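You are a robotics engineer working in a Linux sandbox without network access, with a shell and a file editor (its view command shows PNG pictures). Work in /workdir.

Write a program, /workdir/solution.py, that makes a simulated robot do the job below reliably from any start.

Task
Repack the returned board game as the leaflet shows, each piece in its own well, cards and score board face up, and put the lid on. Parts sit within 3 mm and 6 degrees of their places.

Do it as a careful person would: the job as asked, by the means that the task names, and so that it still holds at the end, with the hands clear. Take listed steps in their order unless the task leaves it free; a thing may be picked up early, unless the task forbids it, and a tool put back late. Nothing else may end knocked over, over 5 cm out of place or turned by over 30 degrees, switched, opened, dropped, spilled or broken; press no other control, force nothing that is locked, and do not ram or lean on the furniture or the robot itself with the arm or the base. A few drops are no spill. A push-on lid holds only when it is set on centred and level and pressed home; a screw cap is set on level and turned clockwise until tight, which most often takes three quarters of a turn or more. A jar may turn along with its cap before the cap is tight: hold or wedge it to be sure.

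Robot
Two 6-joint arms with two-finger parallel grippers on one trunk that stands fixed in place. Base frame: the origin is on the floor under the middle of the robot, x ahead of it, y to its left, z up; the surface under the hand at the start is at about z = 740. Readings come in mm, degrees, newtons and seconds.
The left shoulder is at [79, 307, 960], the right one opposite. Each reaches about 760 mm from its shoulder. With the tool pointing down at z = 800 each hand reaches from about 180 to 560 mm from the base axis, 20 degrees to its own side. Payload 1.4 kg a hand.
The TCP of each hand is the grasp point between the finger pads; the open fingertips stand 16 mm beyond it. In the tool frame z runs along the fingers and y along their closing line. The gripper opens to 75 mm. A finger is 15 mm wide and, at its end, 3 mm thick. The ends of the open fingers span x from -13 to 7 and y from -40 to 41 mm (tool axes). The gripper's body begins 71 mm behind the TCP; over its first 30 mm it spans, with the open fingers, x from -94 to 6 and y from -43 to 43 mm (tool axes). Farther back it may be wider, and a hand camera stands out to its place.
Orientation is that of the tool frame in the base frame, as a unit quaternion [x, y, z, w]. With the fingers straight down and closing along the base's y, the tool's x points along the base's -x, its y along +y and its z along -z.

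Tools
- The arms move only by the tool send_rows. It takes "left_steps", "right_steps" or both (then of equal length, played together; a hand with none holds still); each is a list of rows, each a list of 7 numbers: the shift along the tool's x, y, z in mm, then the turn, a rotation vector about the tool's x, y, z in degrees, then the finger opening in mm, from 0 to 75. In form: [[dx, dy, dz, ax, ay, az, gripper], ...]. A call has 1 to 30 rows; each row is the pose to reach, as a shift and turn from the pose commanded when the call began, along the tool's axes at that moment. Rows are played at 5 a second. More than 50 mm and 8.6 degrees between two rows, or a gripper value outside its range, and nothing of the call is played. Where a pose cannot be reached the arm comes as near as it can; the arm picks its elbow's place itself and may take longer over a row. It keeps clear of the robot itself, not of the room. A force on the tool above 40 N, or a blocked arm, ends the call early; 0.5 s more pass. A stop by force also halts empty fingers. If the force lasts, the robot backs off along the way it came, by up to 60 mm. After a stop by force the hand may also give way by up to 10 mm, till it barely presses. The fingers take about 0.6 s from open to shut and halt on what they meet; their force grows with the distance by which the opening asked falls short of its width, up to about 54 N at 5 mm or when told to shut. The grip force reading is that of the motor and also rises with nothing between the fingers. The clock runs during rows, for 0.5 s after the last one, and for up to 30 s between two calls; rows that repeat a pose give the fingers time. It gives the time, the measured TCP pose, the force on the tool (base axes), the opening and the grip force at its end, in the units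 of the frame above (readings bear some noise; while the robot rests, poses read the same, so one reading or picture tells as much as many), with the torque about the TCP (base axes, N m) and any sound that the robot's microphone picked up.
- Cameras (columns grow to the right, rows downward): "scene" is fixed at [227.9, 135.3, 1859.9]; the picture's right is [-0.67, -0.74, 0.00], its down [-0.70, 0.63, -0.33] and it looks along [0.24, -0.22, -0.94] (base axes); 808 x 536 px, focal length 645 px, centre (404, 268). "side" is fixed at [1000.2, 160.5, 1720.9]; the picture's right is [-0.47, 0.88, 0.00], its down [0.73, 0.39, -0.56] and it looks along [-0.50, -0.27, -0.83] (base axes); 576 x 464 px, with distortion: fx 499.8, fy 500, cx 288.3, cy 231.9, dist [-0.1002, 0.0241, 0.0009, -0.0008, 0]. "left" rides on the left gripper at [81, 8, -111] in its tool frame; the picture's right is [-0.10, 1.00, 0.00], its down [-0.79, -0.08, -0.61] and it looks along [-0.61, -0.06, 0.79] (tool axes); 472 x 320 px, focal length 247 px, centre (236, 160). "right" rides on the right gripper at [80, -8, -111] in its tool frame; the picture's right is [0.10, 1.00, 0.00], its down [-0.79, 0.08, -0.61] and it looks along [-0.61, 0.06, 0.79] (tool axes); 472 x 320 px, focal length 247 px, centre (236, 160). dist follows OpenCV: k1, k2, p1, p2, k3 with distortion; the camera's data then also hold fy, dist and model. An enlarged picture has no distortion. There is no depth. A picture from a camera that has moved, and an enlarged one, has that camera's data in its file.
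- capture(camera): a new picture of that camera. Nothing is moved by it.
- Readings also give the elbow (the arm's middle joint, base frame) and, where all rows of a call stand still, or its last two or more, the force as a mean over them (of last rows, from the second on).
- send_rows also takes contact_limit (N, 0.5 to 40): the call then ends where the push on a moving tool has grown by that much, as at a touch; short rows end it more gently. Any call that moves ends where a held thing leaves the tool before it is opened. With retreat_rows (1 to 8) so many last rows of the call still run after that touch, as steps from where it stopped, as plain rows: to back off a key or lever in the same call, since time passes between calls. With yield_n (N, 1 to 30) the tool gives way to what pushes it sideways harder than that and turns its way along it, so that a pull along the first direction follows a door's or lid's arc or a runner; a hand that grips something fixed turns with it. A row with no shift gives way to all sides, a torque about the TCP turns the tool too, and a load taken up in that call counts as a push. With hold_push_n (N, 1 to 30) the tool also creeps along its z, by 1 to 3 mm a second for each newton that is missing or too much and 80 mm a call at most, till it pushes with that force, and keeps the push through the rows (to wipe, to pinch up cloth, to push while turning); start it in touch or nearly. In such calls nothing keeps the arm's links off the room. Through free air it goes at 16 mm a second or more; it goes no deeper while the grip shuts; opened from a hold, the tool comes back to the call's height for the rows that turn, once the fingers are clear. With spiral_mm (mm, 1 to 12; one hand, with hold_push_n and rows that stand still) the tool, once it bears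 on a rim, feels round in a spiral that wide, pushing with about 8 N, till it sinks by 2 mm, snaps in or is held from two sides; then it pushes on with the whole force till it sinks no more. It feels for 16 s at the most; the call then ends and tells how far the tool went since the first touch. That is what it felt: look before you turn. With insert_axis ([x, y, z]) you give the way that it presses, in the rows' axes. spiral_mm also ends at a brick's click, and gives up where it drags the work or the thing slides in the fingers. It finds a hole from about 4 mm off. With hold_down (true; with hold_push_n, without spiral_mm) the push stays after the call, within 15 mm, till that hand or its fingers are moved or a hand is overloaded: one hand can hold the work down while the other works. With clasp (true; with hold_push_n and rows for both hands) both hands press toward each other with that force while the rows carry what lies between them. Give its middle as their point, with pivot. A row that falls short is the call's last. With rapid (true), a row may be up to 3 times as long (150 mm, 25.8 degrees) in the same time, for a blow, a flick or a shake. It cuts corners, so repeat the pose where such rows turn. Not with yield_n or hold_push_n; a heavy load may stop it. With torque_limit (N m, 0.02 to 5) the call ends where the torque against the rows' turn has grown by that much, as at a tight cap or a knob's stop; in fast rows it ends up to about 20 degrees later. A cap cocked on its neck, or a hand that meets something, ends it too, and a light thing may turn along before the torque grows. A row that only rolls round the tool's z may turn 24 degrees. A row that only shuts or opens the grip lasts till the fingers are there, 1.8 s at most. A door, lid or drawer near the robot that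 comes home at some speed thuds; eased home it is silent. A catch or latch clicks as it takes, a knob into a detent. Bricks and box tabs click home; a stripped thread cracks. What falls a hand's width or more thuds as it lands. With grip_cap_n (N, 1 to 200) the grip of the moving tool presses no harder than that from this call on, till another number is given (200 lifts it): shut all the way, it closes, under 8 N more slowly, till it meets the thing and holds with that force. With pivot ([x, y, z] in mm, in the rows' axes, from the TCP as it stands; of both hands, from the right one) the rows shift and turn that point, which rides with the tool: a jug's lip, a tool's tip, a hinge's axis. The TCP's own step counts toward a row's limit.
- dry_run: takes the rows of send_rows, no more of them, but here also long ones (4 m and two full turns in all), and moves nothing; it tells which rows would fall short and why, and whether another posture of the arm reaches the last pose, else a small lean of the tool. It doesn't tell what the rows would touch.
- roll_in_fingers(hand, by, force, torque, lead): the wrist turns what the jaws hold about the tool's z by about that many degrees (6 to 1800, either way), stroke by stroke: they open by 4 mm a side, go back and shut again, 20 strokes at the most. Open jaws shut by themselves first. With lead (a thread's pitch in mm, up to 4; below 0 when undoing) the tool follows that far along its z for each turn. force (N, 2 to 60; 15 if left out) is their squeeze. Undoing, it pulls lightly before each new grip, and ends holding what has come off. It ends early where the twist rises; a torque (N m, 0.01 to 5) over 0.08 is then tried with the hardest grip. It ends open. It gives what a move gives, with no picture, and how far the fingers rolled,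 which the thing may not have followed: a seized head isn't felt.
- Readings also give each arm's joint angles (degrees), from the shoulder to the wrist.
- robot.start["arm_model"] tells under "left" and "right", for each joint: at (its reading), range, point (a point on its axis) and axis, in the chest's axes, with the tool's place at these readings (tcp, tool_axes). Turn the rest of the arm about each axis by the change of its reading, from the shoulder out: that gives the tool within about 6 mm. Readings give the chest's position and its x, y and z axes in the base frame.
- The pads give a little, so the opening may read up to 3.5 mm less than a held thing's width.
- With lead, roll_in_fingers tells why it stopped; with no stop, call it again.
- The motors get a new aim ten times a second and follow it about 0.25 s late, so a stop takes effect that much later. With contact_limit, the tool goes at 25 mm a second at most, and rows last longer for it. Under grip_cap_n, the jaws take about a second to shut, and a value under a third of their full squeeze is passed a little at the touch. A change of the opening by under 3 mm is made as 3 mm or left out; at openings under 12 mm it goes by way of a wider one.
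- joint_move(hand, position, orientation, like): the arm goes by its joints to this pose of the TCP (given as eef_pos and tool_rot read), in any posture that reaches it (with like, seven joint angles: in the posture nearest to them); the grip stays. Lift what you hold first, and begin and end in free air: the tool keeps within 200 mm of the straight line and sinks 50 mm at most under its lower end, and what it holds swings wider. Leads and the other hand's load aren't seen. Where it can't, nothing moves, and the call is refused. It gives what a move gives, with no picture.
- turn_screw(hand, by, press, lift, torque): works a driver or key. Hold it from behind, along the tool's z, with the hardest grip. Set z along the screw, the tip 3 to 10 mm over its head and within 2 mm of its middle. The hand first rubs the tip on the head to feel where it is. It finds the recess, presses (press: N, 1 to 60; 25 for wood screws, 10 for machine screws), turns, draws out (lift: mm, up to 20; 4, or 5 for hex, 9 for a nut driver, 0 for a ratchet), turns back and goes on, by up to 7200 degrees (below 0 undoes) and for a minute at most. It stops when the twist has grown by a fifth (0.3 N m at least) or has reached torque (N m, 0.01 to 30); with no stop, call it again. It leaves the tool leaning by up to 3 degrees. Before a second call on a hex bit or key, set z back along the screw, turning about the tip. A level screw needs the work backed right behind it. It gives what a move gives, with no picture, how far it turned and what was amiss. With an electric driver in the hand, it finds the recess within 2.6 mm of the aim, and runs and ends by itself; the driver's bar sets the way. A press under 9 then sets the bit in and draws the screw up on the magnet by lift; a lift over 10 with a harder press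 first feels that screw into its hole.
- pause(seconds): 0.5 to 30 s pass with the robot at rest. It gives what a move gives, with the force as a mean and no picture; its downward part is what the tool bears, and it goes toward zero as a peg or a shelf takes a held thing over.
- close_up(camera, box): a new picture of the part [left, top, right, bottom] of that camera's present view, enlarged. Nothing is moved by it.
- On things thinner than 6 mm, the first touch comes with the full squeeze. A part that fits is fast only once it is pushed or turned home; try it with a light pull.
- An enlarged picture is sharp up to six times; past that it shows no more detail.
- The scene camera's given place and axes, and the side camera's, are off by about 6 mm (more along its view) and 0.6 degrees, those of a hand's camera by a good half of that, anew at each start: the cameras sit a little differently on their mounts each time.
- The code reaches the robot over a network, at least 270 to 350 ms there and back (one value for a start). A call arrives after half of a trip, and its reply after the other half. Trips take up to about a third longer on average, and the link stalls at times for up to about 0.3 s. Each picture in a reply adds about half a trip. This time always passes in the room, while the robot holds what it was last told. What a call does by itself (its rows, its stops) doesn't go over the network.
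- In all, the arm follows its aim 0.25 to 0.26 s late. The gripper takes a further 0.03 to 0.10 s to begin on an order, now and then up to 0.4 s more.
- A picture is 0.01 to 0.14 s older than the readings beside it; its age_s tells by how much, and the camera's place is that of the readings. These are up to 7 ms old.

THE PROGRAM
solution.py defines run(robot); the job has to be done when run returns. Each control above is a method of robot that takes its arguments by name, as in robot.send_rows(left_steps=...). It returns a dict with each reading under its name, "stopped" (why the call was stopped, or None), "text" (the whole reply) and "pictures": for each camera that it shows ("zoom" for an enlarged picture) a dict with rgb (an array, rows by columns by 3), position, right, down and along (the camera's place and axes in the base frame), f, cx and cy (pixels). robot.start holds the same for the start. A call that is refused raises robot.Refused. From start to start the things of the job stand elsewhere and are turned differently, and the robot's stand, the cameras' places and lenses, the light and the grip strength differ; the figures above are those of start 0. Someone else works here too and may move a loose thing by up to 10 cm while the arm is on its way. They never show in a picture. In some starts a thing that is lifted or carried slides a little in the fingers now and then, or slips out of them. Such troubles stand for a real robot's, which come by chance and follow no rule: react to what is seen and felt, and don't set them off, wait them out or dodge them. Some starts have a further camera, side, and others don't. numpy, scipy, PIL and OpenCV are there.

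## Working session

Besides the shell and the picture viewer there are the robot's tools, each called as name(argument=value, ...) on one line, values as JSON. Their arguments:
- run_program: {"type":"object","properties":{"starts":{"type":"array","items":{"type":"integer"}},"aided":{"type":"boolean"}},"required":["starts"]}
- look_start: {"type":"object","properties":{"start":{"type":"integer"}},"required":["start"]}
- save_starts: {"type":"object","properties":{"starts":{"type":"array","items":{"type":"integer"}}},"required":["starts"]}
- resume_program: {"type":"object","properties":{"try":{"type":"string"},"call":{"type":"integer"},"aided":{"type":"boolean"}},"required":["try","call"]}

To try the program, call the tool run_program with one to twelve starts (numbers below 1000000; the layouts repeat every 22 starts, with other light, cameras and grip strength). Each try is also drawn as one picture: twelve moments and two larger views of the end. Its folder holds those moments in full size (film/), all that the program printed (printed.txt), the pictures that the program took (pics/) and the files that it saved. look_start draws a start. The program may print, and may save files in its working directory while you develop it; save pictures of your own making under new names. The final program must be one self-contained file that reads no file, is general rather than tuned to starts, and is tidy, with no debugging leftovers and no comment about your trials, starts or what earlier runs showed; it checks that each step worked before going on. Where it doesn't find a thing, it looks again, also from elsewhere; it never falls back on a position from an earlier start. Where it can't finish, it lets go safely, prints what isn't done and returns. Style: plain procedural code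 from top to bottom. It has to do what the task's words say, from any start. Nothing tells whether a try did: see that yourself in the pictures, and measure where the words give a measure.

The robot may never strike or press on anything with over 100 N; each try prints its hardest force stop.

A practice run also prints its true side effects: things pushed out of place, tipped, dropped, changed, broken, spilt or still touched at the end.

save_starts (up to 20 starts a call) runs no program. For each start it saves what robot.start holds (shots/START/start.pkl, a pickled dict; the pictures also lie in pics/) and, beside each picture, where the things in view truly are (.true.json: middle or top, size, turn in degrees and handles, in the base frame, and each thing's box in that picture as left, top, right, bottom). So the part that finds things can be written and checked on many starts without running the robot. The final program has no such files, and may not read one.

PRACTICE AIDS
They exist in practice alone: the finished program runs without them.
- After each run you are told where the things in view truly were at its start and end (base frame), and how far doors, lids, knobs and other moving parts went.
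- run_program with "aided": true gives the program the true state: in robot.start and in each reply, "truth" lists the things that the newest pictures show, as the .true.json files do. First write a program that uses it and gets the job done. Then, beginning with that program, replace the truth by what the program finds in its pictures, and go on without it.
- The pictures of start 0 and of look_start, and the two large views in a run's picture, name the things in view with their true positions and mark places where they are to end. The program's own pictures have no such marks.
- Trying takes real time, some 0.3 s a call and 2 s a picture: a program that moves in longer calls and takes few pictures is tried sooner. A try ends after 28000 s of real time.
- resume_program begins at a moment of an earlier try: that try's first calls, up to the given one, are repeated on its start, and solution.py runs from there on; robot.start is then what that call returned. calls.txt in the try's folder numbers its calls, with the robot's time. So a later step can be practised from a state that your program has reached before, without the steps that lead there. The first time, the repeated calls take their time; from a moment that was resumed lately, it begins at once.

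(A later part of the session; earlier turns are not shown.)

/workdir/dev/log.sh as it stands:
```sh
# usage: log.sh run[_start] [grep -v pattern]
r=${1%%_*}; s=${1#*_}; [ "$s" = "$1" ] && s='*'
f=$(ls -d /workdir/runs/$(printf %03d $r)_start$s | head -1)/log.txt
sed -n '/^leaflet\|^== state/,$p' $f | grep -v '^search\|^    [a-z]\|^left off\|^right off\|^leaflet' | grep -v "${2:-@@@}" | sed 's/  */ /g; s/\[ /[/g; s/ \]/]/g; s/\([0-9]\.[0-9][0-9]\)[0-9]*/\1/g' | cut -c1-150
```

```bash
cd /workdir; cat src/p9_box.py src/pz_run.py
```

```text
# ---------------------------------------------------------------- pulling the box within reach

WORK_PLACES = [(x, y) for x in (310, 340) for y in (0, 40, -40, 80, -80)]


def work_yaw(w):
    """The box is to stand across the robot's front, that way round which is nearer to how the lid lies."""
    if w.work_yaw is None:
        w.work_yaw = np.copysign(90 * DEG, yaw_of(pose_of(w, w.lid)))
    return w.work_yaw


def box_is_placed(w):
    pose, slack = pose_of(w, w.box), 25 if any(piece.packed for piece in w.pieces) else 10
    return (abs(pose[0, 3] - 325) < 15 + slack and abs(pose[1, 3]) < 80 + slack
            and abs(wrapped(yaw_of(pose) - work_yaw(w))) < 0.6 * slack * DEG)


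def box_ways(w):
    """Ways of the box to a work place, each with its cost and the pieces that stand in it."""
    start = pose_of(w, w.box)
    spin = wrapped(work_yaw(w) - yaw_of(start))
    fixed = solids_of(w, [w.lid]) + [w.leaflet]
    options = []
    for spin in [spin] + [spin - np.copysign(2 * np.pi, spin)] * int(abs(spin) > 110 * DEG):
        for x, y in WORK_PLACES:
            for timing in TIMINGS:
                way = ground_way(start, np.array([x, y]), spin, timing)
                blockers = [piece for piece in w.pieces
                            if not piece.packed and is_hit(w.box, way, solids_of(w, [piece]), 13)]
                cost = 3 * len(blockers) + 20 * is_hit(w.box, way, fixed, 8) + abs(spin) / 2
                options.append((cost + (x - 310) / 30 + (y / 60) ** 2 + 0.1 * TIMINGS.index(timing), way, blockers))
    return possible(options)


def place_box(w):
    """Takes the box one step towards a place that both hands reach well."""
    for cost, way, blockers in box_ways(w)[:25]:
        dbg("BOX", round(cost, 1), way[-1][:2, 3], [b.name for b in blockers])  #DBG
        if blockers:
            swept = [(raised(pose, 20), w.box.size / 2 + 8) for pose in way[::-5]]
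            for piece in blockers:
                if set_aside(w, piece, ways_in(w, piece, way[-1]), swept):
                    return
            return make_room(w, blockers[0], swept)
        if drag(w, w.box, [way], ([grip for grip, _ in w.box.grips], 20, 0)):
            return
    make_room(w, w.box)


# ---------------------------------------------------------------- the lid

SQUEEZE, HOOK_DEPTH, COCK_X, COCK_Y = 15.0, 13.0, 17.0, 19.0
BEND = np.array([0.3, 0.1, 0.1, 0.4, 1.2, 0.6]) * DEG
LID_HALF_HEIGHT, LID_GYRATION = LID_SIZE[2] / 2, 125.0
LID_TIMINGS = TIMINGS[:2] + [((0.4, 1), (0, 0.6), (0, 1))]


def clasp_tip(hand):
    """The outer edge of the inner fingertip, with which a wide open hand bears on the lid's side."""
    return np.array([1, -40.4 * HANDS[hand], 16])


def clasp_grip(w, hand, tilt, gap):
    """The tool's pose in the lid's frame, with its fingertip a gap away from the lid's side."""
    side = HANDS[hand]
    return (turn(Z, 90 * DEG - work_yaw(w)) @ shift(side * (LID_SIZE[0] / 2 + gap), 0, 8) @ turn(Y, 10 * DEG * side)
            @ turn(Z, -90 * DEG) @ turn(Y, -tilt * DEG) @ DOWN @ shift(*-clasp_tip(hand)))


def clasp_plan(w, lid):
    """The cost of lifting the lid from a pose onto the box between both hands, and each hand's tilt."""
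    seat = pose_of(w, w.box) @ w.lid.seat
    poses = np.array([lid, raised(lid, 90), raised(seat, 70), seat])
    total, tilts = 0, {}
    for hand in HANDS:
        options = []
        for tilt in (12, 0, 22):
            tools = np.concatenate([poses @ clasp_grip(w, hand, tilt, gap) for gap in (18, -SQUEEZE)])
            cost = strain(w, hand, tools).max() + 0.02 * abs(tilt - 12)
            if np.isfinite(cost) and clearance(tools[:2], hand_points(75), solids_of(w, [w.box]) + [w.leaflet]).min() > 8:
                options.append((cost, tilt))
        cost, tilts[hand] = min(options, default=(np.inf, 0))
        total += cost
    return total, tilts


def shove_lid(w, spin):
    """Turns the lid by shoving a side near its end with the shut fingers, and tells whether it could."""
    start, options = pose_of(w, w.lid), []
    fingers = np.array([pose @ shift(z=-6) for pose, _ in grips(0, [(yaw, 0) for yaw in range(0, 360, 20)], (0, 20, 35, 50))])
    for quarter, most in product(range(4), (40 * DEG, 22 * DEG)):
        side, (depth, length) = turn(Z, quarter * 90 * DEG), np.roll(LID_SIZE[:2] / 2, quarter)
        lever, angle = -np.sign(spin) * (length - 16), np.clip(spin, -most, most)
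        pivot = start @ side @ shift(y=-LID_GYRATION ** 2 / lever)
        way = pivot @ turn(Z, np.linspace(0, angle + np.copysign(2 * DEG, spin), 50)) @ inv(pivot) @ start
        tools = side @ shift(-depth - 10, lever) @ fingers
        tools = tools[clearance(tools, hand_points(0), [(np.eye(4), LID_SIZE / 2)]) > 3]
        x, y = way[-1][:2, 3]
        if 330 < x < max(660, start[0, 3]) and abs(y) < 520 and not is_hit(w.lid, way, obstacles(w, [w.lid])[1:], 25):
            options.append((np.hypot(x - 500, y / 2) / 100 + 6 * abs(spin - angle), way, tools))
    return any(drag(w, w.lid, [way], (tools, 0, 0)) for _, way, tools in possible(options))


def bring_lid(w):
    """Takes the lid one step towards a place where both hands can lift it, even if it ends a little askew.

    If it has to turn much and there is no room for that, it is first pulled into the open.
    """
    start = pose_of(w, w.lid)
    spin = wrapped(work_yaw(w) - yaw_of(start))
    if abs(spin) < 12 * DEG:
        places = [(sum(min(clasp_plan(w, on_table(x + 10, y, work_yaw(w) + askew * DEG) @ w.lid.rests[0])[0], 5)
                       for askew in (-7, 7)), (x, y)) for x, y in product(range(340, 581, 30), range(-260, 261, 40))]
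    elif shove_lid(w, spin):
        return
    else:
        places = [(np.hypot(x - 490, abs(y) - 350) / 100, (x, y)) for x, y in product(range(430, 581, 30), range(-420, 421, 70))]
    places = possible((cost + norm(place - start[:2, 3]) / 500, np.array(place)) for cost, place in places
                      if cost < 10 and norm(place - start[:2, 3]) > 50)
    ways = (ground_way(start, place, spin * (abs(spin) < 12 * DEG), timing) for _, place in places for timing in LID_TIMINGS)
    ways = list(islice((way for way in ways if not is_hit(w.lid, way, obstacles(w, [w.lid])[1:], 16)), 12))
    if not (drag(w, w.lid, ways, (top_grips(w.lid), 75, PUSH)) or drag_nearer(w, w.lid)):
        raise Trouble("no hand can pull the lid within reach")


def pair_pose(w):
    """A frame between the two fingertips that clasp the lid."""
    left, right = (tool_pose(w, hand) @ shift(*clasp_tip(hand)) for hand in HANDS)
    across = (left - right)[:3, 3]
    ahead = np.cross(across, (left + right)[:3, 2])
    axes = np.stack([across, ahead, np.cross(across, ahead)], 1)
    pose = shift(*(left + right)[:3, 3] / 2)
    pose[:3, :3] = axes / norm(axes, axis=0)
    return pose


def move_lid(w, goals, pace):
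    """Carries the clasped lid through poses."""
    start, held = pose_of(w, w.lid), inv(pair_pose(w)) @ pose_of(w, w.lid)
    way = [start]
    for goal in goals:
        way += between(way[-1], goal, pace, pace / 2)
    lead(w, {hand: [pose @ inv(start) @ tool_pose(w, hand) for pose in way[1:]] for hand in HANDS}, 2, True)
    suppose(w, w.lid, pair_pose(w) @ held, spread(1 + 0.02 * pace * len(way), 0.5 + 0.04 * len(way)))
    for hand in HANDS:
        at = w.index[hand + " bend"]
        w.cov[at, at] += np.diag((BEND / 3) ** 2)


def see_lid(w):
    """Looks with all cameras at the box and the clasped lid, which may have swung between the fingertips."""
    views = [view_of(w, "scene", w.lid, 15)] + [take_view(w, hand) for hand in HANDS]
    swings = pose_of(w, w.lid) @ shift(z=8) @ turn(X, np.array([0, -5, 5, -11, 11]) * DEG) @ shift(z=-8)
    loosen(w, w.lid, spread(0, (0, 2, 0)))

    def share_at(pose):
        w.value["lid"] = pose
        return sum(fit(w, view, w.lid, reach=5, need=np.inf, surprise=7) for view in views)

    w.value["lid"] = swings[0] if share_at(swings[0]) > 2.1 else max(swings, key=share_at)
    seen = 0
    for view in views:
        seen += fit(w, view, w.lid, reach=5, need=0.35, surprise=7) >= 0.35
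        fit(w, view, w.box, reach=3, need=0.6, surprise=5)
    if seen < 2:
        raise Trouble("the lid is not where it should be")
    off = as_step(inv(pose_of(w, w.box) @ w.lid.seat) @ pose_of(w, w.lid)) / spread(1, 1)  #DBG
    dbg("LID", off, [w.arms[h].force.tolist() for h in HANDS], *[w.value[h + " bend"] / DEG for h in HANDS])  #DBG


def clasp_lid(w, tilts):
    for hand in HANDS:
        w.arms[hand].opening = 75.0
        rise(w, hand)
        travel(w, hand, raised(pose_of(w, w.lid) @ clasp_grip(w, hand, tilts[hand], 18), 75))
        locate(w, hand, w.lid)
    for hand in HANDS:
        tip = shift(*clasp_tip(hand))
        for gap, height in ((14, 12), (6, 0)):
            goal = raised(pose_of(w, w.lid) @ clasp_grip(w, hand, tilts[hand], gap), height)
            close_in(w, hand, tip, goal @ tip, 1.5, 1, pace=8)
            if height:
                see(w, hand, w.lid)
    lead(w, {hand: [pose_of(w, w.lid) @ clasp_grip(w, hand, tilts[hand], gap) for gap in np.linspace(5, -SQUEEZE, 10)]
             for hand in HANDS}, 2)
    w.clasped = True
    for hand in HANDS:
        forget(w, hand + " bend", BEND)
    loosen(w, w.lid, flat_spread(3, 1))
    see_lid(w)


def unclasp_lid(w):
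    """Moves the hands apart and up."""
    outward = pair_pose(w)[:3, 0]
    w.clasped = False
    for hand in HANDS:
        forget(w, hand + " bend")
        w.value[hand + " bend"][:] = 0
    for move in (lambda side: shift(*outward * side * 14), lambda side: shift(z=70)):
        lead(w, {hand: between(tool_pose(w, hand), move(side) @ tool_pose(w, hand), 4, 2) for hand, side in HANDS.items()})


def cocked(w, aside, depth, rises):
    """The lid's pose with its near left corner lowest: aside from the box's corner along x and y,
    a depth below the rim, and with the next corners along x and y higher by the rises."""
    corner = np.sign(pose_of(w, w.box)[:2, :2].T @ (-1, 1))
    inside, outside = corner * (LID_SIZE[:2] / 2 - WALL), corner * (np.array([BOX_X, BOX_Y]) + aside)
    tilt = turn(Y, rises[0] / 2 / inside[0]) @ turn(X, -rises[1] / 2 / inside[1])
    return pose_of(w, w.box) @ shift(*outside, BOX_TOP - depth) @ tilt @ shift(*-inside, LID_HALF_HEIGHT)


def hook_lid_on(w, gap):
    """Hooks one corner of the lid over the box. Then draws it against the left wall and lowers its right end,
    and draws it against the near wall and lowers its far side."""
    for depth, pace in ((-20, 8), (-6, 2), (3, 2), (HOOK_DEPTH, 2)):
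        see_lid(w)
        move_lid(w, [cocked(w, gap, depth, (COCK_X, COCK_Y))], pace)
    for steps in ([((-2, gap), (COCK_X, COCK_Y)), ((-3.5, gap), (0, COCK_Y))], [((1, -2), (0, COCK_Y)), ((1, -4), (0, 0))]):
        see_lid(w)
        loosen(w, w.box, flat_spread(4, 1))
        move_lid(w, [cocked(w, aside, HOOK_DEPTH, rises) for aside, rises in steps], 1)
    for _ in range(3):
        see_lid(w)
        height, lean = lid_height(w)
        if height < 5 or height + 100 * lean > LID_SIZE[2] - WALL - 2:
            break
        lid = pose_of(w, w.lid)
        move_lid(w, [on_table(*lid[:2, 3], yaw_of(lid)) @ raised(w.lid.seat, max(height - 12, 1))], 2)
    if height >= 15:
        raise Trouble("the lid does not go over the box")


def lid_height(w):
    """How high the lid is above its seat, and how far it leans."""
    lid = pose_of(w, w.lid)
    return lid[2, 3] - TABLE - w.lid.seat[2, 3], np.arccos(min(lid[2, 2], 1))


def lift_lid_on(w, tilts):
    """Lifts the lid between both hands and sets it on the box; if it does not go on, it is laid down again."""
    for hand in HANDS:
        park(w, hand)
    see(w, "scene", w.box, 20)
    clasp_lid(w, tilts)
    lying = pose_of(w, w.lid)
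    lifted = raised(lying, TABLE + CARRY_HEIGHT + 10 + LID_HALF_HEIGHT - lying[2, 3])
    try:
        for _ in range(2):
            move_lid(w, [lifted], 6)
        hook_lid_on(w, 3 + w.lid.tries / 3)
    except Trouble:
        move_lid(w, [raised(pose_of(w, w.lid), lifted[2, 3] - pose_of(w, w.lid)[2, 3]), lifted, raised(lying, 12)], 6)
        move_lid(w, [raised(lying, -2)], 2)
        raise
    unclasp_lid(w)
    suppose(w, w.lid, pose_of(w, w.lid), spread((1, 1, 5), 1.5))


def press_lid(w):
    """Presses the lid home with two fingertips, and looks whether it is."""
    lid = pose_of(w, w.lid)
    plans = [(*best_way(w, hand, approach(lid @ np.array(top_grips(w.lid)), REACH_IN), 75, [(obstacles(w, w.things), 3, 18)]), hand)
             for hand in HANDS]
    _, k, hand = min(plans)
    grip = top_grips(w.lid)[k]
    take_over(w, hand)
    travel(w, hand, approach(lid @ grip, REACH_IN)[-1])
    see(w, hand, w.lid)
    lid = pose_of(w, w.lid)
    home = on_table(*lid[:2, 3], yaw_of(lid)) @ w.lid.seat
    close_in(w, hand, np.eye(4), raised(lid @ grip, 2), 2, 2, pace=8)
    tool = tool_pose(w, hand)
    lead(w, {hand: between(tool, raised(home @ grip, -10), 2, 2)}, 4)
    dbg("PRESS", w.arms[hand].force, (tool - tool_pose(w, hand))[:3, 3])  #DBG
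    slide(w, hand, approach(tool, REACH_IN)[-1], 8)
    suppose(w, w.lid, home, spread((2, 2, 4), 1.5))
    see(w, hand, w.lid)
    park(w, hand)
    see(w, "scene", w.lid, 20)
    height, lean = lid_height(w)
    dbg("HOME", height, lean / DEG)  #DBG
    w.lid.packed = abs(height) < 2.5 and lean < 1.2 * DEG


def check_board(w):
    """Looks from above, with the hands out of the way, whether the score board lies within its fence."""
    board = w.pieces[-1]
    for hand in HANDS:
        park(w, hand)
    see(w, "scene", w.box, 20)
    seat, view = pose_of(w, board), view_of(w, "scene", board, 15)
    best_start(w, view, board, [seat @ shift(x) for x in (0, -3, 3, -6, 6)], spread((1.5, 1.5, 2), 0.7), 2)
    if fit(w, view, board) < 0.45 or norm((pose_of(w, board) - seat)[:2, 3]) > 2.8:
        board.packed = board.found = False
        raise Trouble("the score board does not lie within its fence")
    dbg("BOARD", (pose_of(w, board) - seat)[:3, 3])  #DBG


def close_box(w):
    """Takes the lid one step towards its place on the box."""
    if is_in_box(w, pose_of(w, w.lid)) and lid_height(w)[0] < 15:
        return press_lid(w)
    if not is_in_box(w, pose_of(w, w.lid)):
        check_board(w)
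    cost, tilts = clasp_plan(w, pose_of(w, w.lid))
    dbg("CLASP", round(cost, 1), tilts, pose_of(w, w.lid)[:3, 3], yaw_of(pose_of(w, w.lid)) / DEG)  #DBG
    if cost > 1 + w.lid.tries / 2:
        return bring_lid(w)
    lift_lid_on(w, tilts)
    press_lid(w)


# ---------------------------------------------------------------- the job

def free_hands(w):
    """Opens the hands, unless they still hold a piece."""
    if w.clasped:
        unclasp_lid(w)
        w.lid.found = False
    for hand, arm in w.arms.items():
        if arm.opening == 0:
            set_fingers(w, hand, 0, 2)
        piece = held_by(w, hand)
        if piece and arm.width < piece.width / 2:
            suppose(w, piece, pose_of(w, piece), spread(5, 5))
            piece.found = False
        if arm.opening == 0 and not held_by(w, hand):
            set_fingers(w, hand, arm.width + 10, 2)


def next_thing(w):
    """The thing whose turn it is."""
    if w.box.found and not box_is_placed(w):
        return w.box
    return next(thing for thing in w.pieces + [w.lid] if not thing.packed)


def next_step(w):
    """Does the first thing that is still to do."""
    for piece in w.pieces:
        if piece.holder:
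            return lay_down(w, piece)
    missing = [thing.name for thing in w.things if not thing.found]
    if missing:
        raise Trouble("not found: " + ", ".join(missing))
    thing = next_thing(w)
    thing.tries += 1
    if thing is w.box:
        return place_box(w)
    if thing is w.lid:
        return close_box(w)
    if thing is w.pieces[-1]:
        inspect(w, w.pieces[:-1])
    pack(w, thing)


def finish(w):
    """Puts down what is still held and takes the hands away."""
    for hand in HANDS:
        for _ in range(3):
            with suppress(Trouble):
                free_hands(w)
                if held_by(w, hand):
                    lay_down(w, held_by(w, hand))
                park(w, hand)
                break


def run(robot):
    robot = _Count(robot)  #DBG
    w = new_world(robot)
    look_round = True
    look_round = dbg_load(w)  #DBG
    while not w.lid.packed and all(thing.failures < 7 and thing.tries < 14 for thing in w.things):
        try:
            if look_round:
                free_hands(w)
                survey(w)
                dbg_state(w)  #DBG
            look_round = False
            dbg_save(w)  #DBG
            next_step(w)
        except Trouble as trouble:
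            print("Trouble: %s." % trouble)
            dbg("TROUBLE", trouble)  #DBG
            next_thing(w).failures += 1
            next_thing(w).failures += 2 * ("not found" in str(trouble))  #DBG
            look_round = True
    finish(w)
    left = [thing.name for thing in w.pieces + [w.lid] if not thing.packed]
    print("Not done: %s." % ", ".join(left) if left else "The game is packed and its lid is on.")
```

```bash
cd /workdir; grep -h "touch" runs/05[047]*/log.txt | head -100; sh dev/log.sh 57_27 | grep -n -i -B12 -A25 "touch" | cut -c1-200 | tail -120
```

```text
  touch 10.034301292446116 9.650510483761764 [2.1 0.2 7.3]
  touch 3.5 0.5672281370532346 [ 1.4  0.8 12.4]
  touch 9.837997631145527 9.048281652776382 [-0.7 -0.1  6. ]
  touch 3.5 0.40229735641287334 [ 2.3 -1.3  9.8]
  touch 9.069759353569452 6.946892478346967 [-5.   0.  11.2]
  touch 9.947494979306043 8.669680608568797 [1.2 0.2 4.8]
  touch 3.5 0.7388168831049597 [-2.7 -0.2  5.9]
  touch 9.327074692975884 7.7157038536374785 [3.9 1.2 8.5]
  touch 8.54784807103556 5.536786319068483 [-1.8 -0.3  8.2]
  touch 10.532761171455377 8.660065576443003 [-4.6  0.7 14.7]
  touch 10.696609889165302 8.727681553328352 [0.  1.2 9.1]
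  touch 8.538995130081844 6.719863690486022 [-3.8  0.7  8.9]
  touch 10.097954203912991 6.881292549211139 [-2.6  0.   8.9]
  touch 10.393794074749167 8.118490120746856 [-2.3  1.9  8.2]
  touch 8.793484697769827 8.060136978354876 [0.8 2.  4.1]
  touch 3.5 0.383157721572843 [-0.5  0.9  5.6]
  touch 8.084030234840498 5.553719021975667 [-3.9  0.1 10. ]
  touch 10.064593182129784 8.261327451056445 [-2.1  0.9 15. ]
  touch 9.144661794303715 5.68077286535663 [-2.4  0.6  8.6]
  touch 9.167242389165835 7.885480288077247 [-3.4 -0.4 12.4]
  touch 3.5 0.9015640858990537 [ 0.7  3.1 20.4]
  touch 9.667202938438322 6.692864247516127 [-1.7  0.  12.2]
  touch 10.853790108526141 7.686212942365046 [-4.4 -1.8 15.9]
  touch 9.737776968320418 9.132403522909385 [-3.4  0.3  7.8]
  touch 3.5 0.8484863087519443 [-8.1  1.7 13. ]
  touch 7.877276708120235 7.420505306352425 [-3.2  0.6  5.5]
  touch 3.5 0.7265292382509188 [-6.4  0.9 11.2]
  touch 7.061384622846845 6.0606883863632675 [-6.3 -1.2  5.3]
  touch 3.5 0.553020749079792 [-5.8  0.   6.8]
  touch 9.575969376062744 7.401843086116742 [ 2.4  1.  11. ]
  touch 9.999531185530486 8.115162451026777 [-1.3 -1.3 17.1]
  touch 9.164054985606981 6.624561465572924 [-3.8  0.3 13.5]
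  touch 10.259002090315676 9.237724272780156 [-2.4  0.3  9.3]
  touch 3.5 0.6847245228377687 [ 0.5 -1.  14.6]
  touch 8.504751101147917 7.391773469950294 [-0.1  0.3  5.5]
  touch 3.5 0.8377389656066043 [-6.6 -1.8 12.7]
  touch 8.770543286756379 5.853703450308558 [-2.5 -0.5  9.3]
  touch 9.558842650208135 8.020771355045554 [-4.8 -0.8 12.9]
  touch 9.119255568028507 7.878716801054452 [-6.3 -8.2  5.2]
  touch 3.5 0.36753388224190076 [2.9 1.5 8. ]
  touch 10.812238780684766 5.650941118163928 [-4.9 -0.9  6.1]
  touch 9.288420984961817 7.2474851587109015 [-0.8  0.6  6.7]
  touch 10.737621887886007 8.040055302366795 [-5.2  0.2 10.4]
  touch 8.758855478688133 7.12145995349556 [-0.1 -0.4  4.8]
  touch 9.114442673820008 8.436261252430882 [-2.9 -1.1  8.4]
  touch 3.5 1.2834687728061454 [-5.3 -4.  17.5]
  touch 9.590782701162652 7.5781952083788156 [-5.   0.1 16. ]
  touch 9.451161482708926 6.874972868198029 [-3.8 -0.3 12.4]
  touch 9.048515277238607 7.442588639044061 [-3.2  1.3  7. ]
  touch 9.661262601927433 6.175949869425949 [-3.3 -0.6  7.2]
  touch 11.739470018473185 9.602515513572598 [-1.4  1.8  9. ]
  touch 9.845956477877621 8.393116686578196 [-1.7  0.2 10.8]
  touch 3.5 0.750465504703584 [ 1.4  0.3 11.1]
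  touch 9.905325509963404 8.91712651946466 [-3.  -2.5  4.2]
  touch 3.5 1.397578565813319 [-3.2 -3.2  5.6]
  touch 8.181274344955341 7.594227162680795 [-2.6  1.5  5.6]
  touch 3.5 -0.06808967354163542 [-0.5  0.1  5. ]
  touch 11.366074503669324 10.336704316260239 [-1.   1.2  5.9]
  touch 3.5 0.3307857660863647 [-1.6  1.6  6.3]
  touch 8.614535171948887 6.197409606427641 [-2.5  0.3  6.9]
  touch 8.95786683275196 7.360829405948607 [-1.   0.6  4.9]
  touch 9.52874202198825 6.394692033911269 [-4.   0.8  9.8]
  touch 8.55945534231239 6.839464331837007 [-1.  -1.3 10.6]
  touch 11.854338089757334 8.235502636357865 [-3.7 -0.7  7. ]
  touch 10.424615782923638 8.902561175488358 [-2.1  0.9 16.9]
  touch 10.821201964780698 8.464486085598537 [ 0.  -0.3  8.6]
  touch 11.314128575365316 11.085632223016546 [-0.8 -0.4  4.1]
  touch 3.5 3.9731468985780793 [ 0.  -1.   3.1]
  touch 3.5 3.3677135852282163 [-2.  -0.2  2.6]
  touch 8.25346036091753 6.514862595817931 [-2.4  0.8 10.1]
  touch 10.003920917801452 8.210981800828336 [-5.6  0.   7.6]
  touch 11.984912142949497 10.906775340715058 [-4.  -0.2  6. ]
  touch 3.5 0.7738496770423353 [0.6 1.4 5.9]
  touch 11.22647465845398 8.16053330172383 [-4.3 -1.3 12.9]
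  touch 10.17449365934067 7.277313115414358 [-0.4 -1.4  5.3]
  touch 10.041255568630618 7.570726665564052 [-1.   0.   7.3]
  touch 8.944005981807663 8.719294925345253 [-0.8 -0.9  5.9]
  touch 3.5 0.7667089464615628 [-3.4 -0.4 10.5]
  touch 8.834552750197417 7.534413436634395 [-0.6  0.4 10.3]
  touch 3.5 1.478216848393231 [ 0.4  1.2 14.1]
  touch 9.531428149219323 7.53052740975636 [-4.   4.8 19.1]
  touch 10.876642662164386 3.4770695758609236 [ 2.3 -2.5 29.6]
  touch 9.575015750738544 7.945270919447239 [-4.2  3.3  7.4]
  touch 9.819946734179553 8.584672354346253 [-3.3 -2.3  2.7]
  touch 3.5 1.1711710908188024 [-4.2 -1.9  4.5]
  touch 10.313031885057057 7.484730013699277 [-1.8  0.1 10.5]
  touch 10.384383145480456 6.936639297847478 [-1.1  0.6  7.1]
  touch 8.57502609535618 7.493501818856203 [-5.9 -1.3 11.2]
  touch 3.5 0.8296533015084151 [-4.8 -0.7 12.1]
  touch 9.52200331136396 7.154757901041421 [-3.6  0.7  6.8]
  touch 9.581391981111665 6.616094809573838 [-0.4 -0.4  7.4]
  touch 11.4153264491041 9.004752846156407 [-5.4 -0.4  8.7]
  touch 8.474813460436962 6.243991177014664 [-0.4 -1.4  6.8]
  touch 10.353918431265924 8.005952120558845 [-1.5  1.4  9.8]
  touch 8.247743201818935 7.896941869190982 [-4.4 -1.2 10.4]
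  touch 3.5 0.782510563252913 [-6.1 -2.5 13.3]
  touch 8.360488876377076 5.441557612286374 [-2.6 -1.   9.4]
  touch 11.761213858316182 9.11439567069067 [-1.9 -0.6  6.9]
  touch 9.470632771529381 7.331642905504623 [-2.9 -1.3 12.2]
  touch 10.74745994108423 7.1402547943516765 [-2.3 -1.4 12.9]
149- fit 122 right tub f535 n122 share 0.75 step [0.02 -0.01 0.08] [0.05 -0.04 0.] chi 0.2 
150- fit 123 right box f535 n134 share 0.94 step [0.19 0.63 0.96] [0.09 -0.09 0.11] chi 2.1 
--
168- fit 132 left timer f457 n90 share 0.92 step [-0.68 0.77 -0.49] [-1.94 -1.54 0.02] chi 0.7 
169- slide? 0.9 0.92 83 83 [1.01 0.06 -0.55 0.17 -2.46 -0.23] 1.5
170- fit 133 left timer f457 n92 share 0.90 step [-0.14 0.84 -0.53] [-1.42 0.06 0.01] chi 2.1 
171- fit 134 left timer f455 n119 share 0.92 step [0.08 0.27 1.63] [3.66 2.08 -0.35] chi 1.1 
172- slide? 0.97 0.92 88 110 [0.84 -0.19 -1.52 -0.29 -4.2 0.25] 4.4
173-SLID [0.84 -0.19 -1.52 -0.29 -4.2 0.25] t=505/310
174- fit 135 left timer f453 n117 share 0.94 step [0.13 0.04 0.01] [-0.06 -0.02 -0.19] chi 0.5 
175- slide? 0.94 0.94 110 110 [0.03 -0.12 0.01 -0.13 0.07 0.14] 0.5
176- fit 136 left timer f453 n117 share 0.94 step [0.09 0.02 0.01] [-0.05 -0.02 -0.12] chi 0.5 
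177- fit 137 left timer f453 n118 share 0.94 step [0.05 0.05 -0.] [0.01 0.03 -0.17] chi 0.3 
178- slide? 0.95 0.94 111 111 [-0.02 -0.07 -0.01 -0.11 -0.02 0.12] 0.4
179- fit 138 left timer f453 n117 share 0.95 step [0.02 0.04 0.01] [0.01 0.02 -0.11] chi 0.4 
180: touch 9.81 8.58 [-3.3 -2.3 2.7]
181: touch 3.5 1.17 [-4.2 -1.9 4.5]
182- fit 139 left timer f479 n101 share 0.97 step [-1.4 -1.18 0.78] [-0.03 -0.08 -0.39] chi 1.2 
183-== state 287
184-PACK timer 0.2 left 10.0 t=520/318
185- again timer [0.81, 0.78] [0.81, 0.81, 0.81]
186- fit 140 left timer f534 n145 share 0.81 step [2.56 -1.4 -0.96] [0.41 0.34 -0.15] chi 3.2 
187- fit 141 left timer f620 n178 share 0.62 step [0.17 -0.05 0.21] [0.25 0.09 -0.14] chi 1.4 
188- fit 142 left timer f584 n179 share 0.63 step [0.09 0.79 0.2] [0.14 0.01 0.02] chi 1.4 
189- grip error [0.48 1.03 -0.67 -0.72 1.05 1.27]
190- width 20.8 21
191- fit 143 left timer f507 n162 share 0.90 step [-0.56 1.26 1.91] [0.98 0.58 -0.07] chi 0.9 
192- slide? 0.88 0.9 143 146 [0.96 0.11 -2.1 0.01 1.14 0.05] 1.9
193- fit 144 left timer f507 n162 share 0.88 step [-0.4 0.9 1.46] [0.79 0.46 -0.04] chi 1.7 
194- fit 145 left timer f504 n162 share 0.88 step [0.09 0.35 0.46] [0.04 -0. -0.07] chi 0.3 
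195- slide? 0.88 0.88 142 143 [0.25 0.07 -0.52 0.01 0.04 0.06] 0.7
196- fit 146 left timer f504 n162 share 0.88 step [0.06 0.16 0.25] [-0.07 -0. -0.06] chi 0.6 
197- fit 147 left box f247 n219 share 0.91 step [1.18 -0.86 0.07] [-0.1 -0.01 0.11] chi 1.8 
198- fit 148 left box f247 n235 share 0.91 step [0.76 -0.19 -0.23] [-0.01 -0.01 0.04] chi 1.6 
199- fit 149 left timer f430 n156 share 0.85 step [0.09 -0. 0.12] [-0.25 0. -0.11] chi 0.9 
200- fit 150 left box f430 n148 share 0.91 step [-0.13 -0.8 0.11] [-0.16 -0.02 -0.11] chi 1.2 
201- look [0.52 -0.42 0.74] [0.01 0.91 2.45] [-5. 5.8 -0.3]
202- fit 151 left timer f429 n156 share 0.82 step [0. 0.11 0.05] [0.18 -0. -0.01] chi 0.3 
203- fit 152 left box f429 n151 share 0.79 step [-0.36 -0.91 -0.04] [-0.15 0.1 -0.08] chi 1.5 
204- look [0.31 -0.38 0.5] [1.25 1.32 4.24] [1.8 -3.9 -3.1]
205- fit 153 left timer f429 n156 share 0.92 step [0. 0.07 0.07] [0.06 -0. -0.01] chi 0.2 
206- fit 154 left box f429 n153 share 0.84 step [-0.06 -0.7 -0.11] [-0.12 0.01 -0.04] chi 1.1 
--
270- again green pawn [0.94, 0.92] [0.93, 0.93, 0.92]
271- fit 192 left green pawn f775 n182 share 0.93 step [-1.8 0.41 0.61] [0.1 0.15 0.] chi 1.4 
272- fit 193 left green pawn f1043 n172 share 0.85 step [0.01 1.77 1.07] [-0.04 -0.05 0.08] chi 2.0 
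273- fit 194 left green pawn f969 n170 share 0.94 step [1.34 1.08 0.02] [0.01 -0.02 0.08] chi 1.9 
274- grip error [-0.35 1.1 1.27 -0.65 -1.18 0.53]
275- width 12.6 14
276- fit 195 left green pawn f787 n130 share 0.98 step [0.14 -0.08 -0.28] [0.02 -0.22 0.] chi 0.2 
277- slide? 0.98 0.98 127 127 [0.05 -0.05 0.3 -0.07 -0.21 0.04] 0.3
278- fit 196 left green pawn f787 n130 share 0.98 step [0.08 -0.06 -0.25] [0. -0.26 0.] chi 0.3 
279- fit 197 left green pawn f788 n131 share 0.95 step [0.79 -0.26 -0.6] [0.65 1.97 0.] chi 0.5 
280- slide? 0.95 0.95 125 125 [-0.75 -0.05 1.09 -0.09 2.07 0.05] 1.5
281- fit 198 left green pawn f788 n131 share 0.95 step [0.21 -0.05 -0.24] [0.32 1. 0.] chi 1.0 
282: touch 10.31 7.48 [-1.8 0.1 10.5]
283- fit 199 left green pawn f678 n177 share 0.93 step [0.27 0.37 1.38] [0.04 -0.03 0.01] chi 2.1 
284-== state 399
285-PACK green pawn 0.2 left 10.0 t=697/413
286- again green pawn [0.93, 0.92] [0.99, 0.98, 0.99]
287- fit 200 left green pawn f996 n119 share 0.99 step [-0.41 0.53 -0.33] [0.25 -0.13 -0.01] chi 1.4 
288- fit 201 left green pawn f1380 n123 share 1.00 step [0.37 -0.73 0.09] [-0.13 0.05 -0.02] chi 1.4 
289- fit 202 left green pawn f1236 n126 share 0.99 step [-0.33 0.1 -0.14] [-0.02 0.17 0.03] chi 0.9 
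290- grip error [-0.54 0.06 0.89 -0.34 0.37 -0.2]
291- width 12.6 14
292- fit 203 left green pawn f950 n62 share 1.00 step [-0.07 0.1 0.84] [-0.14 1.51 -0.] chi 0.7 
293- slide? 1.0 1.0 62 62 [0.02 -0.18 -0.84 -1.49 0.14 -0.25] 1.4
294- fit 204 left green pawn f950 n62 share 1.00 step [-0.05 0.29 0.4] [-0.24 1.47 0.] chi 1.4 
295- fit 205 left green pawn f947 n62 share 1.00 step [-0.02 -0.15 -0.27] [0.22 -0.04 0.] chi 0.2 
296- slide? 1.0 1.0 62 62 [-0.22 -0.06 0.24 -0.09 0.2 -0.02] 0.3
297- fit 206 left green pawn f947 n62 share 1.00 step [-0.02 -0.05 -0.06] [0.11 -0.04 0.] chi 0.3 
298- fit 207 left box f318 n233 share 0.99 step [0.39 -0.39 -0.2] [-0.1 -0.15 -0.07] chi 1.2 
299- fit 208 left box f300 n181 share 0.98 step [1.32 -0.4 0.51] [-0.19 -0.21 0.11] chi 1.8 
300- fit 209 left green pawn f724 n61 share 0.75 step [0.06 0.08 0.1] [-0.26 -0.71 0.01] chi 1.0 
301- fit 210 left box f724 n97 share 0.95 step [0.26 -0.18 -0.01] [-0.01 -0.08 -0.01] chi 0.6 
302- look [0.64 0.13 0.6] [0.66 0.39 2.78] [-0.2 1.3 -1.4]
303- fit 211 left green pawn f725 n20 share 1.00 step [-0.04 0. -0.07] [-0.01 -0.02 -0.] chi 0.3 
304- fit 212 left box f725 n91 share 0.96 step [0.25 -0.38 0.32] [-0.04 -0.12 0.07] chi 0.8 
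305- look [0.43 -0.04 0.56] [-0.39 -0.31 -6.57] [-2.2 4. 2.8]
306- fit 213 left box f298 n217 share 0.99 step [0.01 -0.84 0.08] [-0.16 -0.08 -0.03] chi 1.1 
307- fit 214 left box f1082 n63 share 0.95 step [0.13 0.05 0.24] [0.01 -0.02 0.01] chi 0.9 
--
339- again blue pawn [0.93, 0.76] [0.97, 0.97, 0.95]
340- fit 232 left blue pawn f737 n183 share 0.97 step [-0.8 0.5 0.74] [-0.02 0.03 -0.] chi 1.0 
341- fit 233 left blue pawn f1000 n180 share 0.96 step [0.7 0.02 -0.42] [0.02 0.05 0.] chi 0.8 
342- fit 234 left blue pawn f953 n177 share 0.90 step [-0.06 0.07 -0.29] [0.04 0.05 0.] chi 0.4 
343- grip error [0.81 -0.25 -0.12 0.41 -0.86 -0.64]
344- width 12.6 14
345- fit 235 left blue pawn f762 n132 share 1.00 step [-1.04 -0.07 0.6] [-1.24 -3.8 -0.06] chi 0.8 
346- slide? 1.0 1.0 132 132 [0.85 0.12 -1.56 0.93 -3.81 -0.8] 2.2
347- fit 236 left blue pawn f762 n132 share 1.00 step [-0.33 -0.13 0.34] [-1.13 -2.62 -0.03] chi 1.8 
348- fit 237 left blue pawn f761 n134 share 0.91 step [2.12 -0.13 -1.21] [-0.22 -1.5 0.01] chi 0.9 
349- slide? 0.91 0.91 121 122 [-0.77 -0.11 2.07 0.17 -1.5 -0.17] 2.9
350- fit 238 left blue pawn f761 n133 share 0.91 step [-0.29 0.01 0.1] [0.01 0.04 -0.] chi 0.5 
351: touch 10.38 6.93 [-1.1 0.6 7.1]
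352- fit 239 left blue pawn f642 n184 share 0.98 step [-0.03 0.78 1.52] [0.1 -0.15 0.04] chi 2.0 
353-== state 480
354-PACK blue pawn 0.0 left 0.0 t=829/483
355- again blue pawn [0.92, 0.93] [1.0, 1.0, 1.0]
356- fit 240 left blue pawn f930 n134 share 1.00 step [0.16 -0.42 0.17] [0.16 0.21 -0.01] chi 1.3 
357- fit 241 left blue pawn f1268 n138 share 1.00 step [0.5 0.02 0.59] [0.04 0.06 -0.01] chi 1.3 
358- fit 242 left blue pawn f1130 n143 share 0.99 step [-0.04 0.03 0.16] [-0.02 0.02 0.] chi 0.4 
359- grip error [-0.46 -0.47 -0.16 -0.55 0.71 -0.07]
360- width 12.6 14
361- fit 243 left blue pawn f885 n73 share 1.00 step [-0.08 0.06 1.53] [0.76 -0.02 -0.] chi 0.6 
362- slide? 1.0 1.0 74 73 [0.07 -0.06 -1.52 -0.76 -0.02 0.01] 1.2
363- fit 244 left blue pawn f885 n74 share 1.00 step [0.32 0.01 0.9] [0.74 0.2 -0.] chi 1.1 
364- fit 245 left blue pawn f880 n74 share 0.99 step [-0.09 0.36 0.58] [-0.15 -0.12 -0.] chi 0.2 
365- slide? 0.99 0.99 73 73 [0.38 -0. -0.58 -0.08 -0.17 0.] 0.5
366- fit 246 left blue pawn f880 n74 share 0.99 step [-0.04 0.09 0.17] [0.02 -0.07 -0.] chi 0.3 
367- fit 247 left box f311 n288 share 0.91 step [1.16 -0.44 -0.81] [-0.14 -0.05 0.14] chi 2.4 
368- fit 248 left box f247 n198 share 0.97 step [0.25 -2.14 0.35] [-0.24 -0.19 -0.18] chi 2.3 
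369- fit 249 left blue pawn f682 n75 share 0.76 step [0.03 0.09 0.04] [-0.12 -0.35 -0.] chi 0.5 
370- fit 250 left box f682 n75 share 0.95 step [0.82 -0.8 0.74] [-0.15 -0.13 -0.08] chi 1.7 
371- look [0.45 0.53 0.84] [-0.09 -0.3 1.76] [3.6 -3.5 -2.6]
372- fit 251 left blue pawn f683 n21 share 0.76 step [0.06 -0.14 0.11] [-0.4 -0.03 -0.] chi 0.7 
373- fit 252 left box f683 n70 share 0.93 step [0.47 -0.86 0.11] [-0.1 -0.05 -0.06] chi 0.9 
374- look [0.42 0.04 0.85] [-0.07 -0.52 -5.9] [-0.3 1.2 1.9]
375- fit 253 left box f247 n249 share 0.95 step [-0.21 -0.09 -0.35] [-0.01 0.01 0.03] chi 0.7 
376- fit 254 left box f989 n52 share 0.98 step [0.06 -0.1 0.05] [-0.03 -0.04 0.02] chi 0.5 
```

```bash
cd /workdir; sh dev/log.sh 57_27 | grep -n -B32 -A32 "19.1\]" | cut -c1-220; grep -n "force" runs/057_start27/calls.txt | head
```

```text
1-== state 75
2-BOX 3.9 [310. 0.] ['score board'] t=138/99
3-STAGE score board 1.2 right [330. -320. 746.] t=138/103
4- again score board [0.75, 0.76] [1.0, 1.0, 1.0]
5- fit 45 right score board f321 n366 share 1.00 step [2.43 -0.53 1.14] [-0. -0.03 -0.12] chi 1.3 
6- fit 46 right score board f300 n354 share 0.99 step [0.46 0.18 -0.02] [0.05 -0.02 0.] chi 0.3 
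7- fit 47 right score board f247 n344 share 0.99 step [0.15 0.03 -0.13] [0.06 -0.02 -0.03] chi 0.4 
8- grip error [0.07 -0.15 -1.17 -0.53 -0.15 0.25]
9- width 49.4 50
10- fit 48 right score board f247 n311 share 0.99 step [-0.27 -0.05 0.58] [0.68 -0.14 -0.24] chi 1.0 
11- slide? 0.99 0.99 310 309 [0.29 -0.03 -0.58 -0.64 -0.25 0.24] 0.8
12- fit 49 right score board f247 n312 share 0.99 step [-0.12 -0.01 0.48] [1.04 -0.06 -0.24] chi 1.1 
13- fit 50 right score board f247 n311 share 0.99 step [0.11 -0.15 0.04] [0.08 -0.55 -0.05] chi 0.8 
14- slide? 0.99 0.99 308 308 [0.16 -0.08 -0.04 0.54 -0.08 0.05] 0.8
15- fit 51 right score board f247 n311 share 0.99 step [0.11 -0.03 0.02] [0.06 -0.58 -0.05] chi 1.0 
16: play right t=179 err [-1.49 -1.06 3.53] F [-4.0, 4.8, 19.1] 
17: touch 9.53 7.53 [-4. 4.8 19.1]
18- play right t=181 err [0. 0. -0.] F [1.9, 1.8, 5.0] stopped in row 2 (right hand): the force on the tool passed its limit at 40 N (the readings are fr
19-TROUBLE a move ended early: stopped in row 2 (right hand): the force on the tool passed its limit at 40 N (the readings are from after the stop); the 
20-== state 98
21: play right t=195 err [-4.17 -1.28 4.78] F [0.4, -3.7, 19.1] 
22- play right t=196 err [-6.35 -0.16 3.99] F [-3.4, -2.6, 16.0] 
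23- play right t=198 err [-6.57 -0.01 3.84] F [-3.6, -1.9, 15.0] 
24- play right t=200 err [-3.63 0.24 9.07] F [2.3, -2.5, 29.6] 
25- touch 10.87 3.47 [2.3 -2.5 29.6]
26- play right t=202 err [-3.73 0.34 9.17] F [2.4, -1.9, 29.3] 
27- fit 52 right score board f247 n359 share 0.05 step [0.36 3.71 -0.25] [0.1 0.03 -0.29] chi 1.0 REJECT
28- fit 53 right score board f247 n359 share 0.05 step [0.2 3.79 -0.06] [0.03 0.01 -0.31] chi 0.7 REJECT
29- again score board [0.1, 0.12] [0.05]
30- fit 54 right score board f247 n359 share 0.05 step [0.19 3.8 -0.03] [0.02 0.01 -0.3] chi 0.7 REJECT
31-TROUBLE the score board is not where it was t=204/134
32- fit 55 scene score board f2921 n421 share 0.84 step [-0.84 -0.46 0.77] [-0.2 -0.13 0.42] chi 1.2 
33-== state 111
34-BOX 0.9 [310. 0.] [] t=210/150
35-DRAG box right 50 [450.43 21.61] [310. 0.] -90 [-57.41 74. 47.66] 180 15.0 t=210/150
36- there timer 0.48
37- fit 56 scene timer f4028 n175 share 0.82 step [-0.31 -0.21 0.32] [0.05 0.09 0.02] chi 0.6 
38- again box [0.28, 0.87] [0.45, 0.83, 0.83]
39- fit 57 right box f356 n296 share 0.83 step [2.04 -1.3 -0.72] [-0.2 -0.05 -0.28] chi 1.3 
40- fit 58 right box f346 n286 share 0.83 step [-0.14 0.79 0.3] [-0. 0.08 0.02] chi 1.1 
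41- again box [0.93, 0.93] [0.93, 0.93, 0.93]
42- fit 59 scene box f1638 n645 share 0.93 step [0.9 -1.64 -0.41] [0.02 -0.14 -0.37] chi 0.8 
43-DRAGGED True [310.57 -1.46] -90 t=256/172
44-== state 127
45-PACK orange cards 0.0 left 0.0 t=256/173
46- again orange cards [0.78, 0.69] [0.88, 0.88, 0.88]
47- fit 60 left orange cards f556 n270 share 0.88 step [0.71 2.37 1.] [-0.32 0.15 -0.06] chi 1.8 
48- fit 61 left orange cards f608 n255 share 0.96 step [-0.55 -0.15 1.2] [0.07 0.16 0.18] chi 2.0 
49- fit 62 left orange cards f570 n251 share 0.98 step [0.05 -0.5 0.57] [-0.02 0.02 -0.] chi 1.3 
50- grip error [-0.57 0.34 -0.9 0.42 -0.29 -0.61]
51- width 44.4 45
52- fit 63 left orange cards f500 n197 share 0.98 step [-0.67 -0.9 0.2] [-0.35 -0.31 0.38] chi 1.0 
53- slide? 0.98 0.98 194 194 [1.11 -0.08 -0.19 0.47 0.04 -0.36] 1.3
```

```bash
cd /workdir; sed -n 86,102p runs/057_start27/calls.txt | cut -c1-400; ls runs/057_start27; grep -n "stopped in row" runs/057_start27/log.txt | cut -c1-700
```

```text
86 168.0 s send_rows
87 169.3 s send_rows
88 169.7 s capture
89 174.1 s send_rows
90 174.5 s capture
91 177.3 s send_rows
92 179.4 s send_rows
93 180.6 s send_rows
94 181.7 s send_rows
95 182.8 s joint_move
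96 184.7 s send_rows
97 189.6 s send_rows
98 190.0 s capture
99 192.6 s send_rows
100 195.1 s send_rows
101 196.4 s send_rows
102 197.8 s send_rows
calls.txt
dbg
film
film.png
joints.txt
log.txt
pics
printed.txt
solution.py
state
98:  play right t=181 err [ 0.  0. -0.] F [1.9, 1.8, 5.0] stopped in row 2 (right hand): the force on the tool passed its limit at 40 N (the readings are from after the stop); the commanded pose is now the measured one
99:TROUBLE a move ended early: stopped in row 2 (right hand): the force on the tool passed its limit at 40 N (the readings are from after the stop); the commanded pose is now the measured one t=181/123
```

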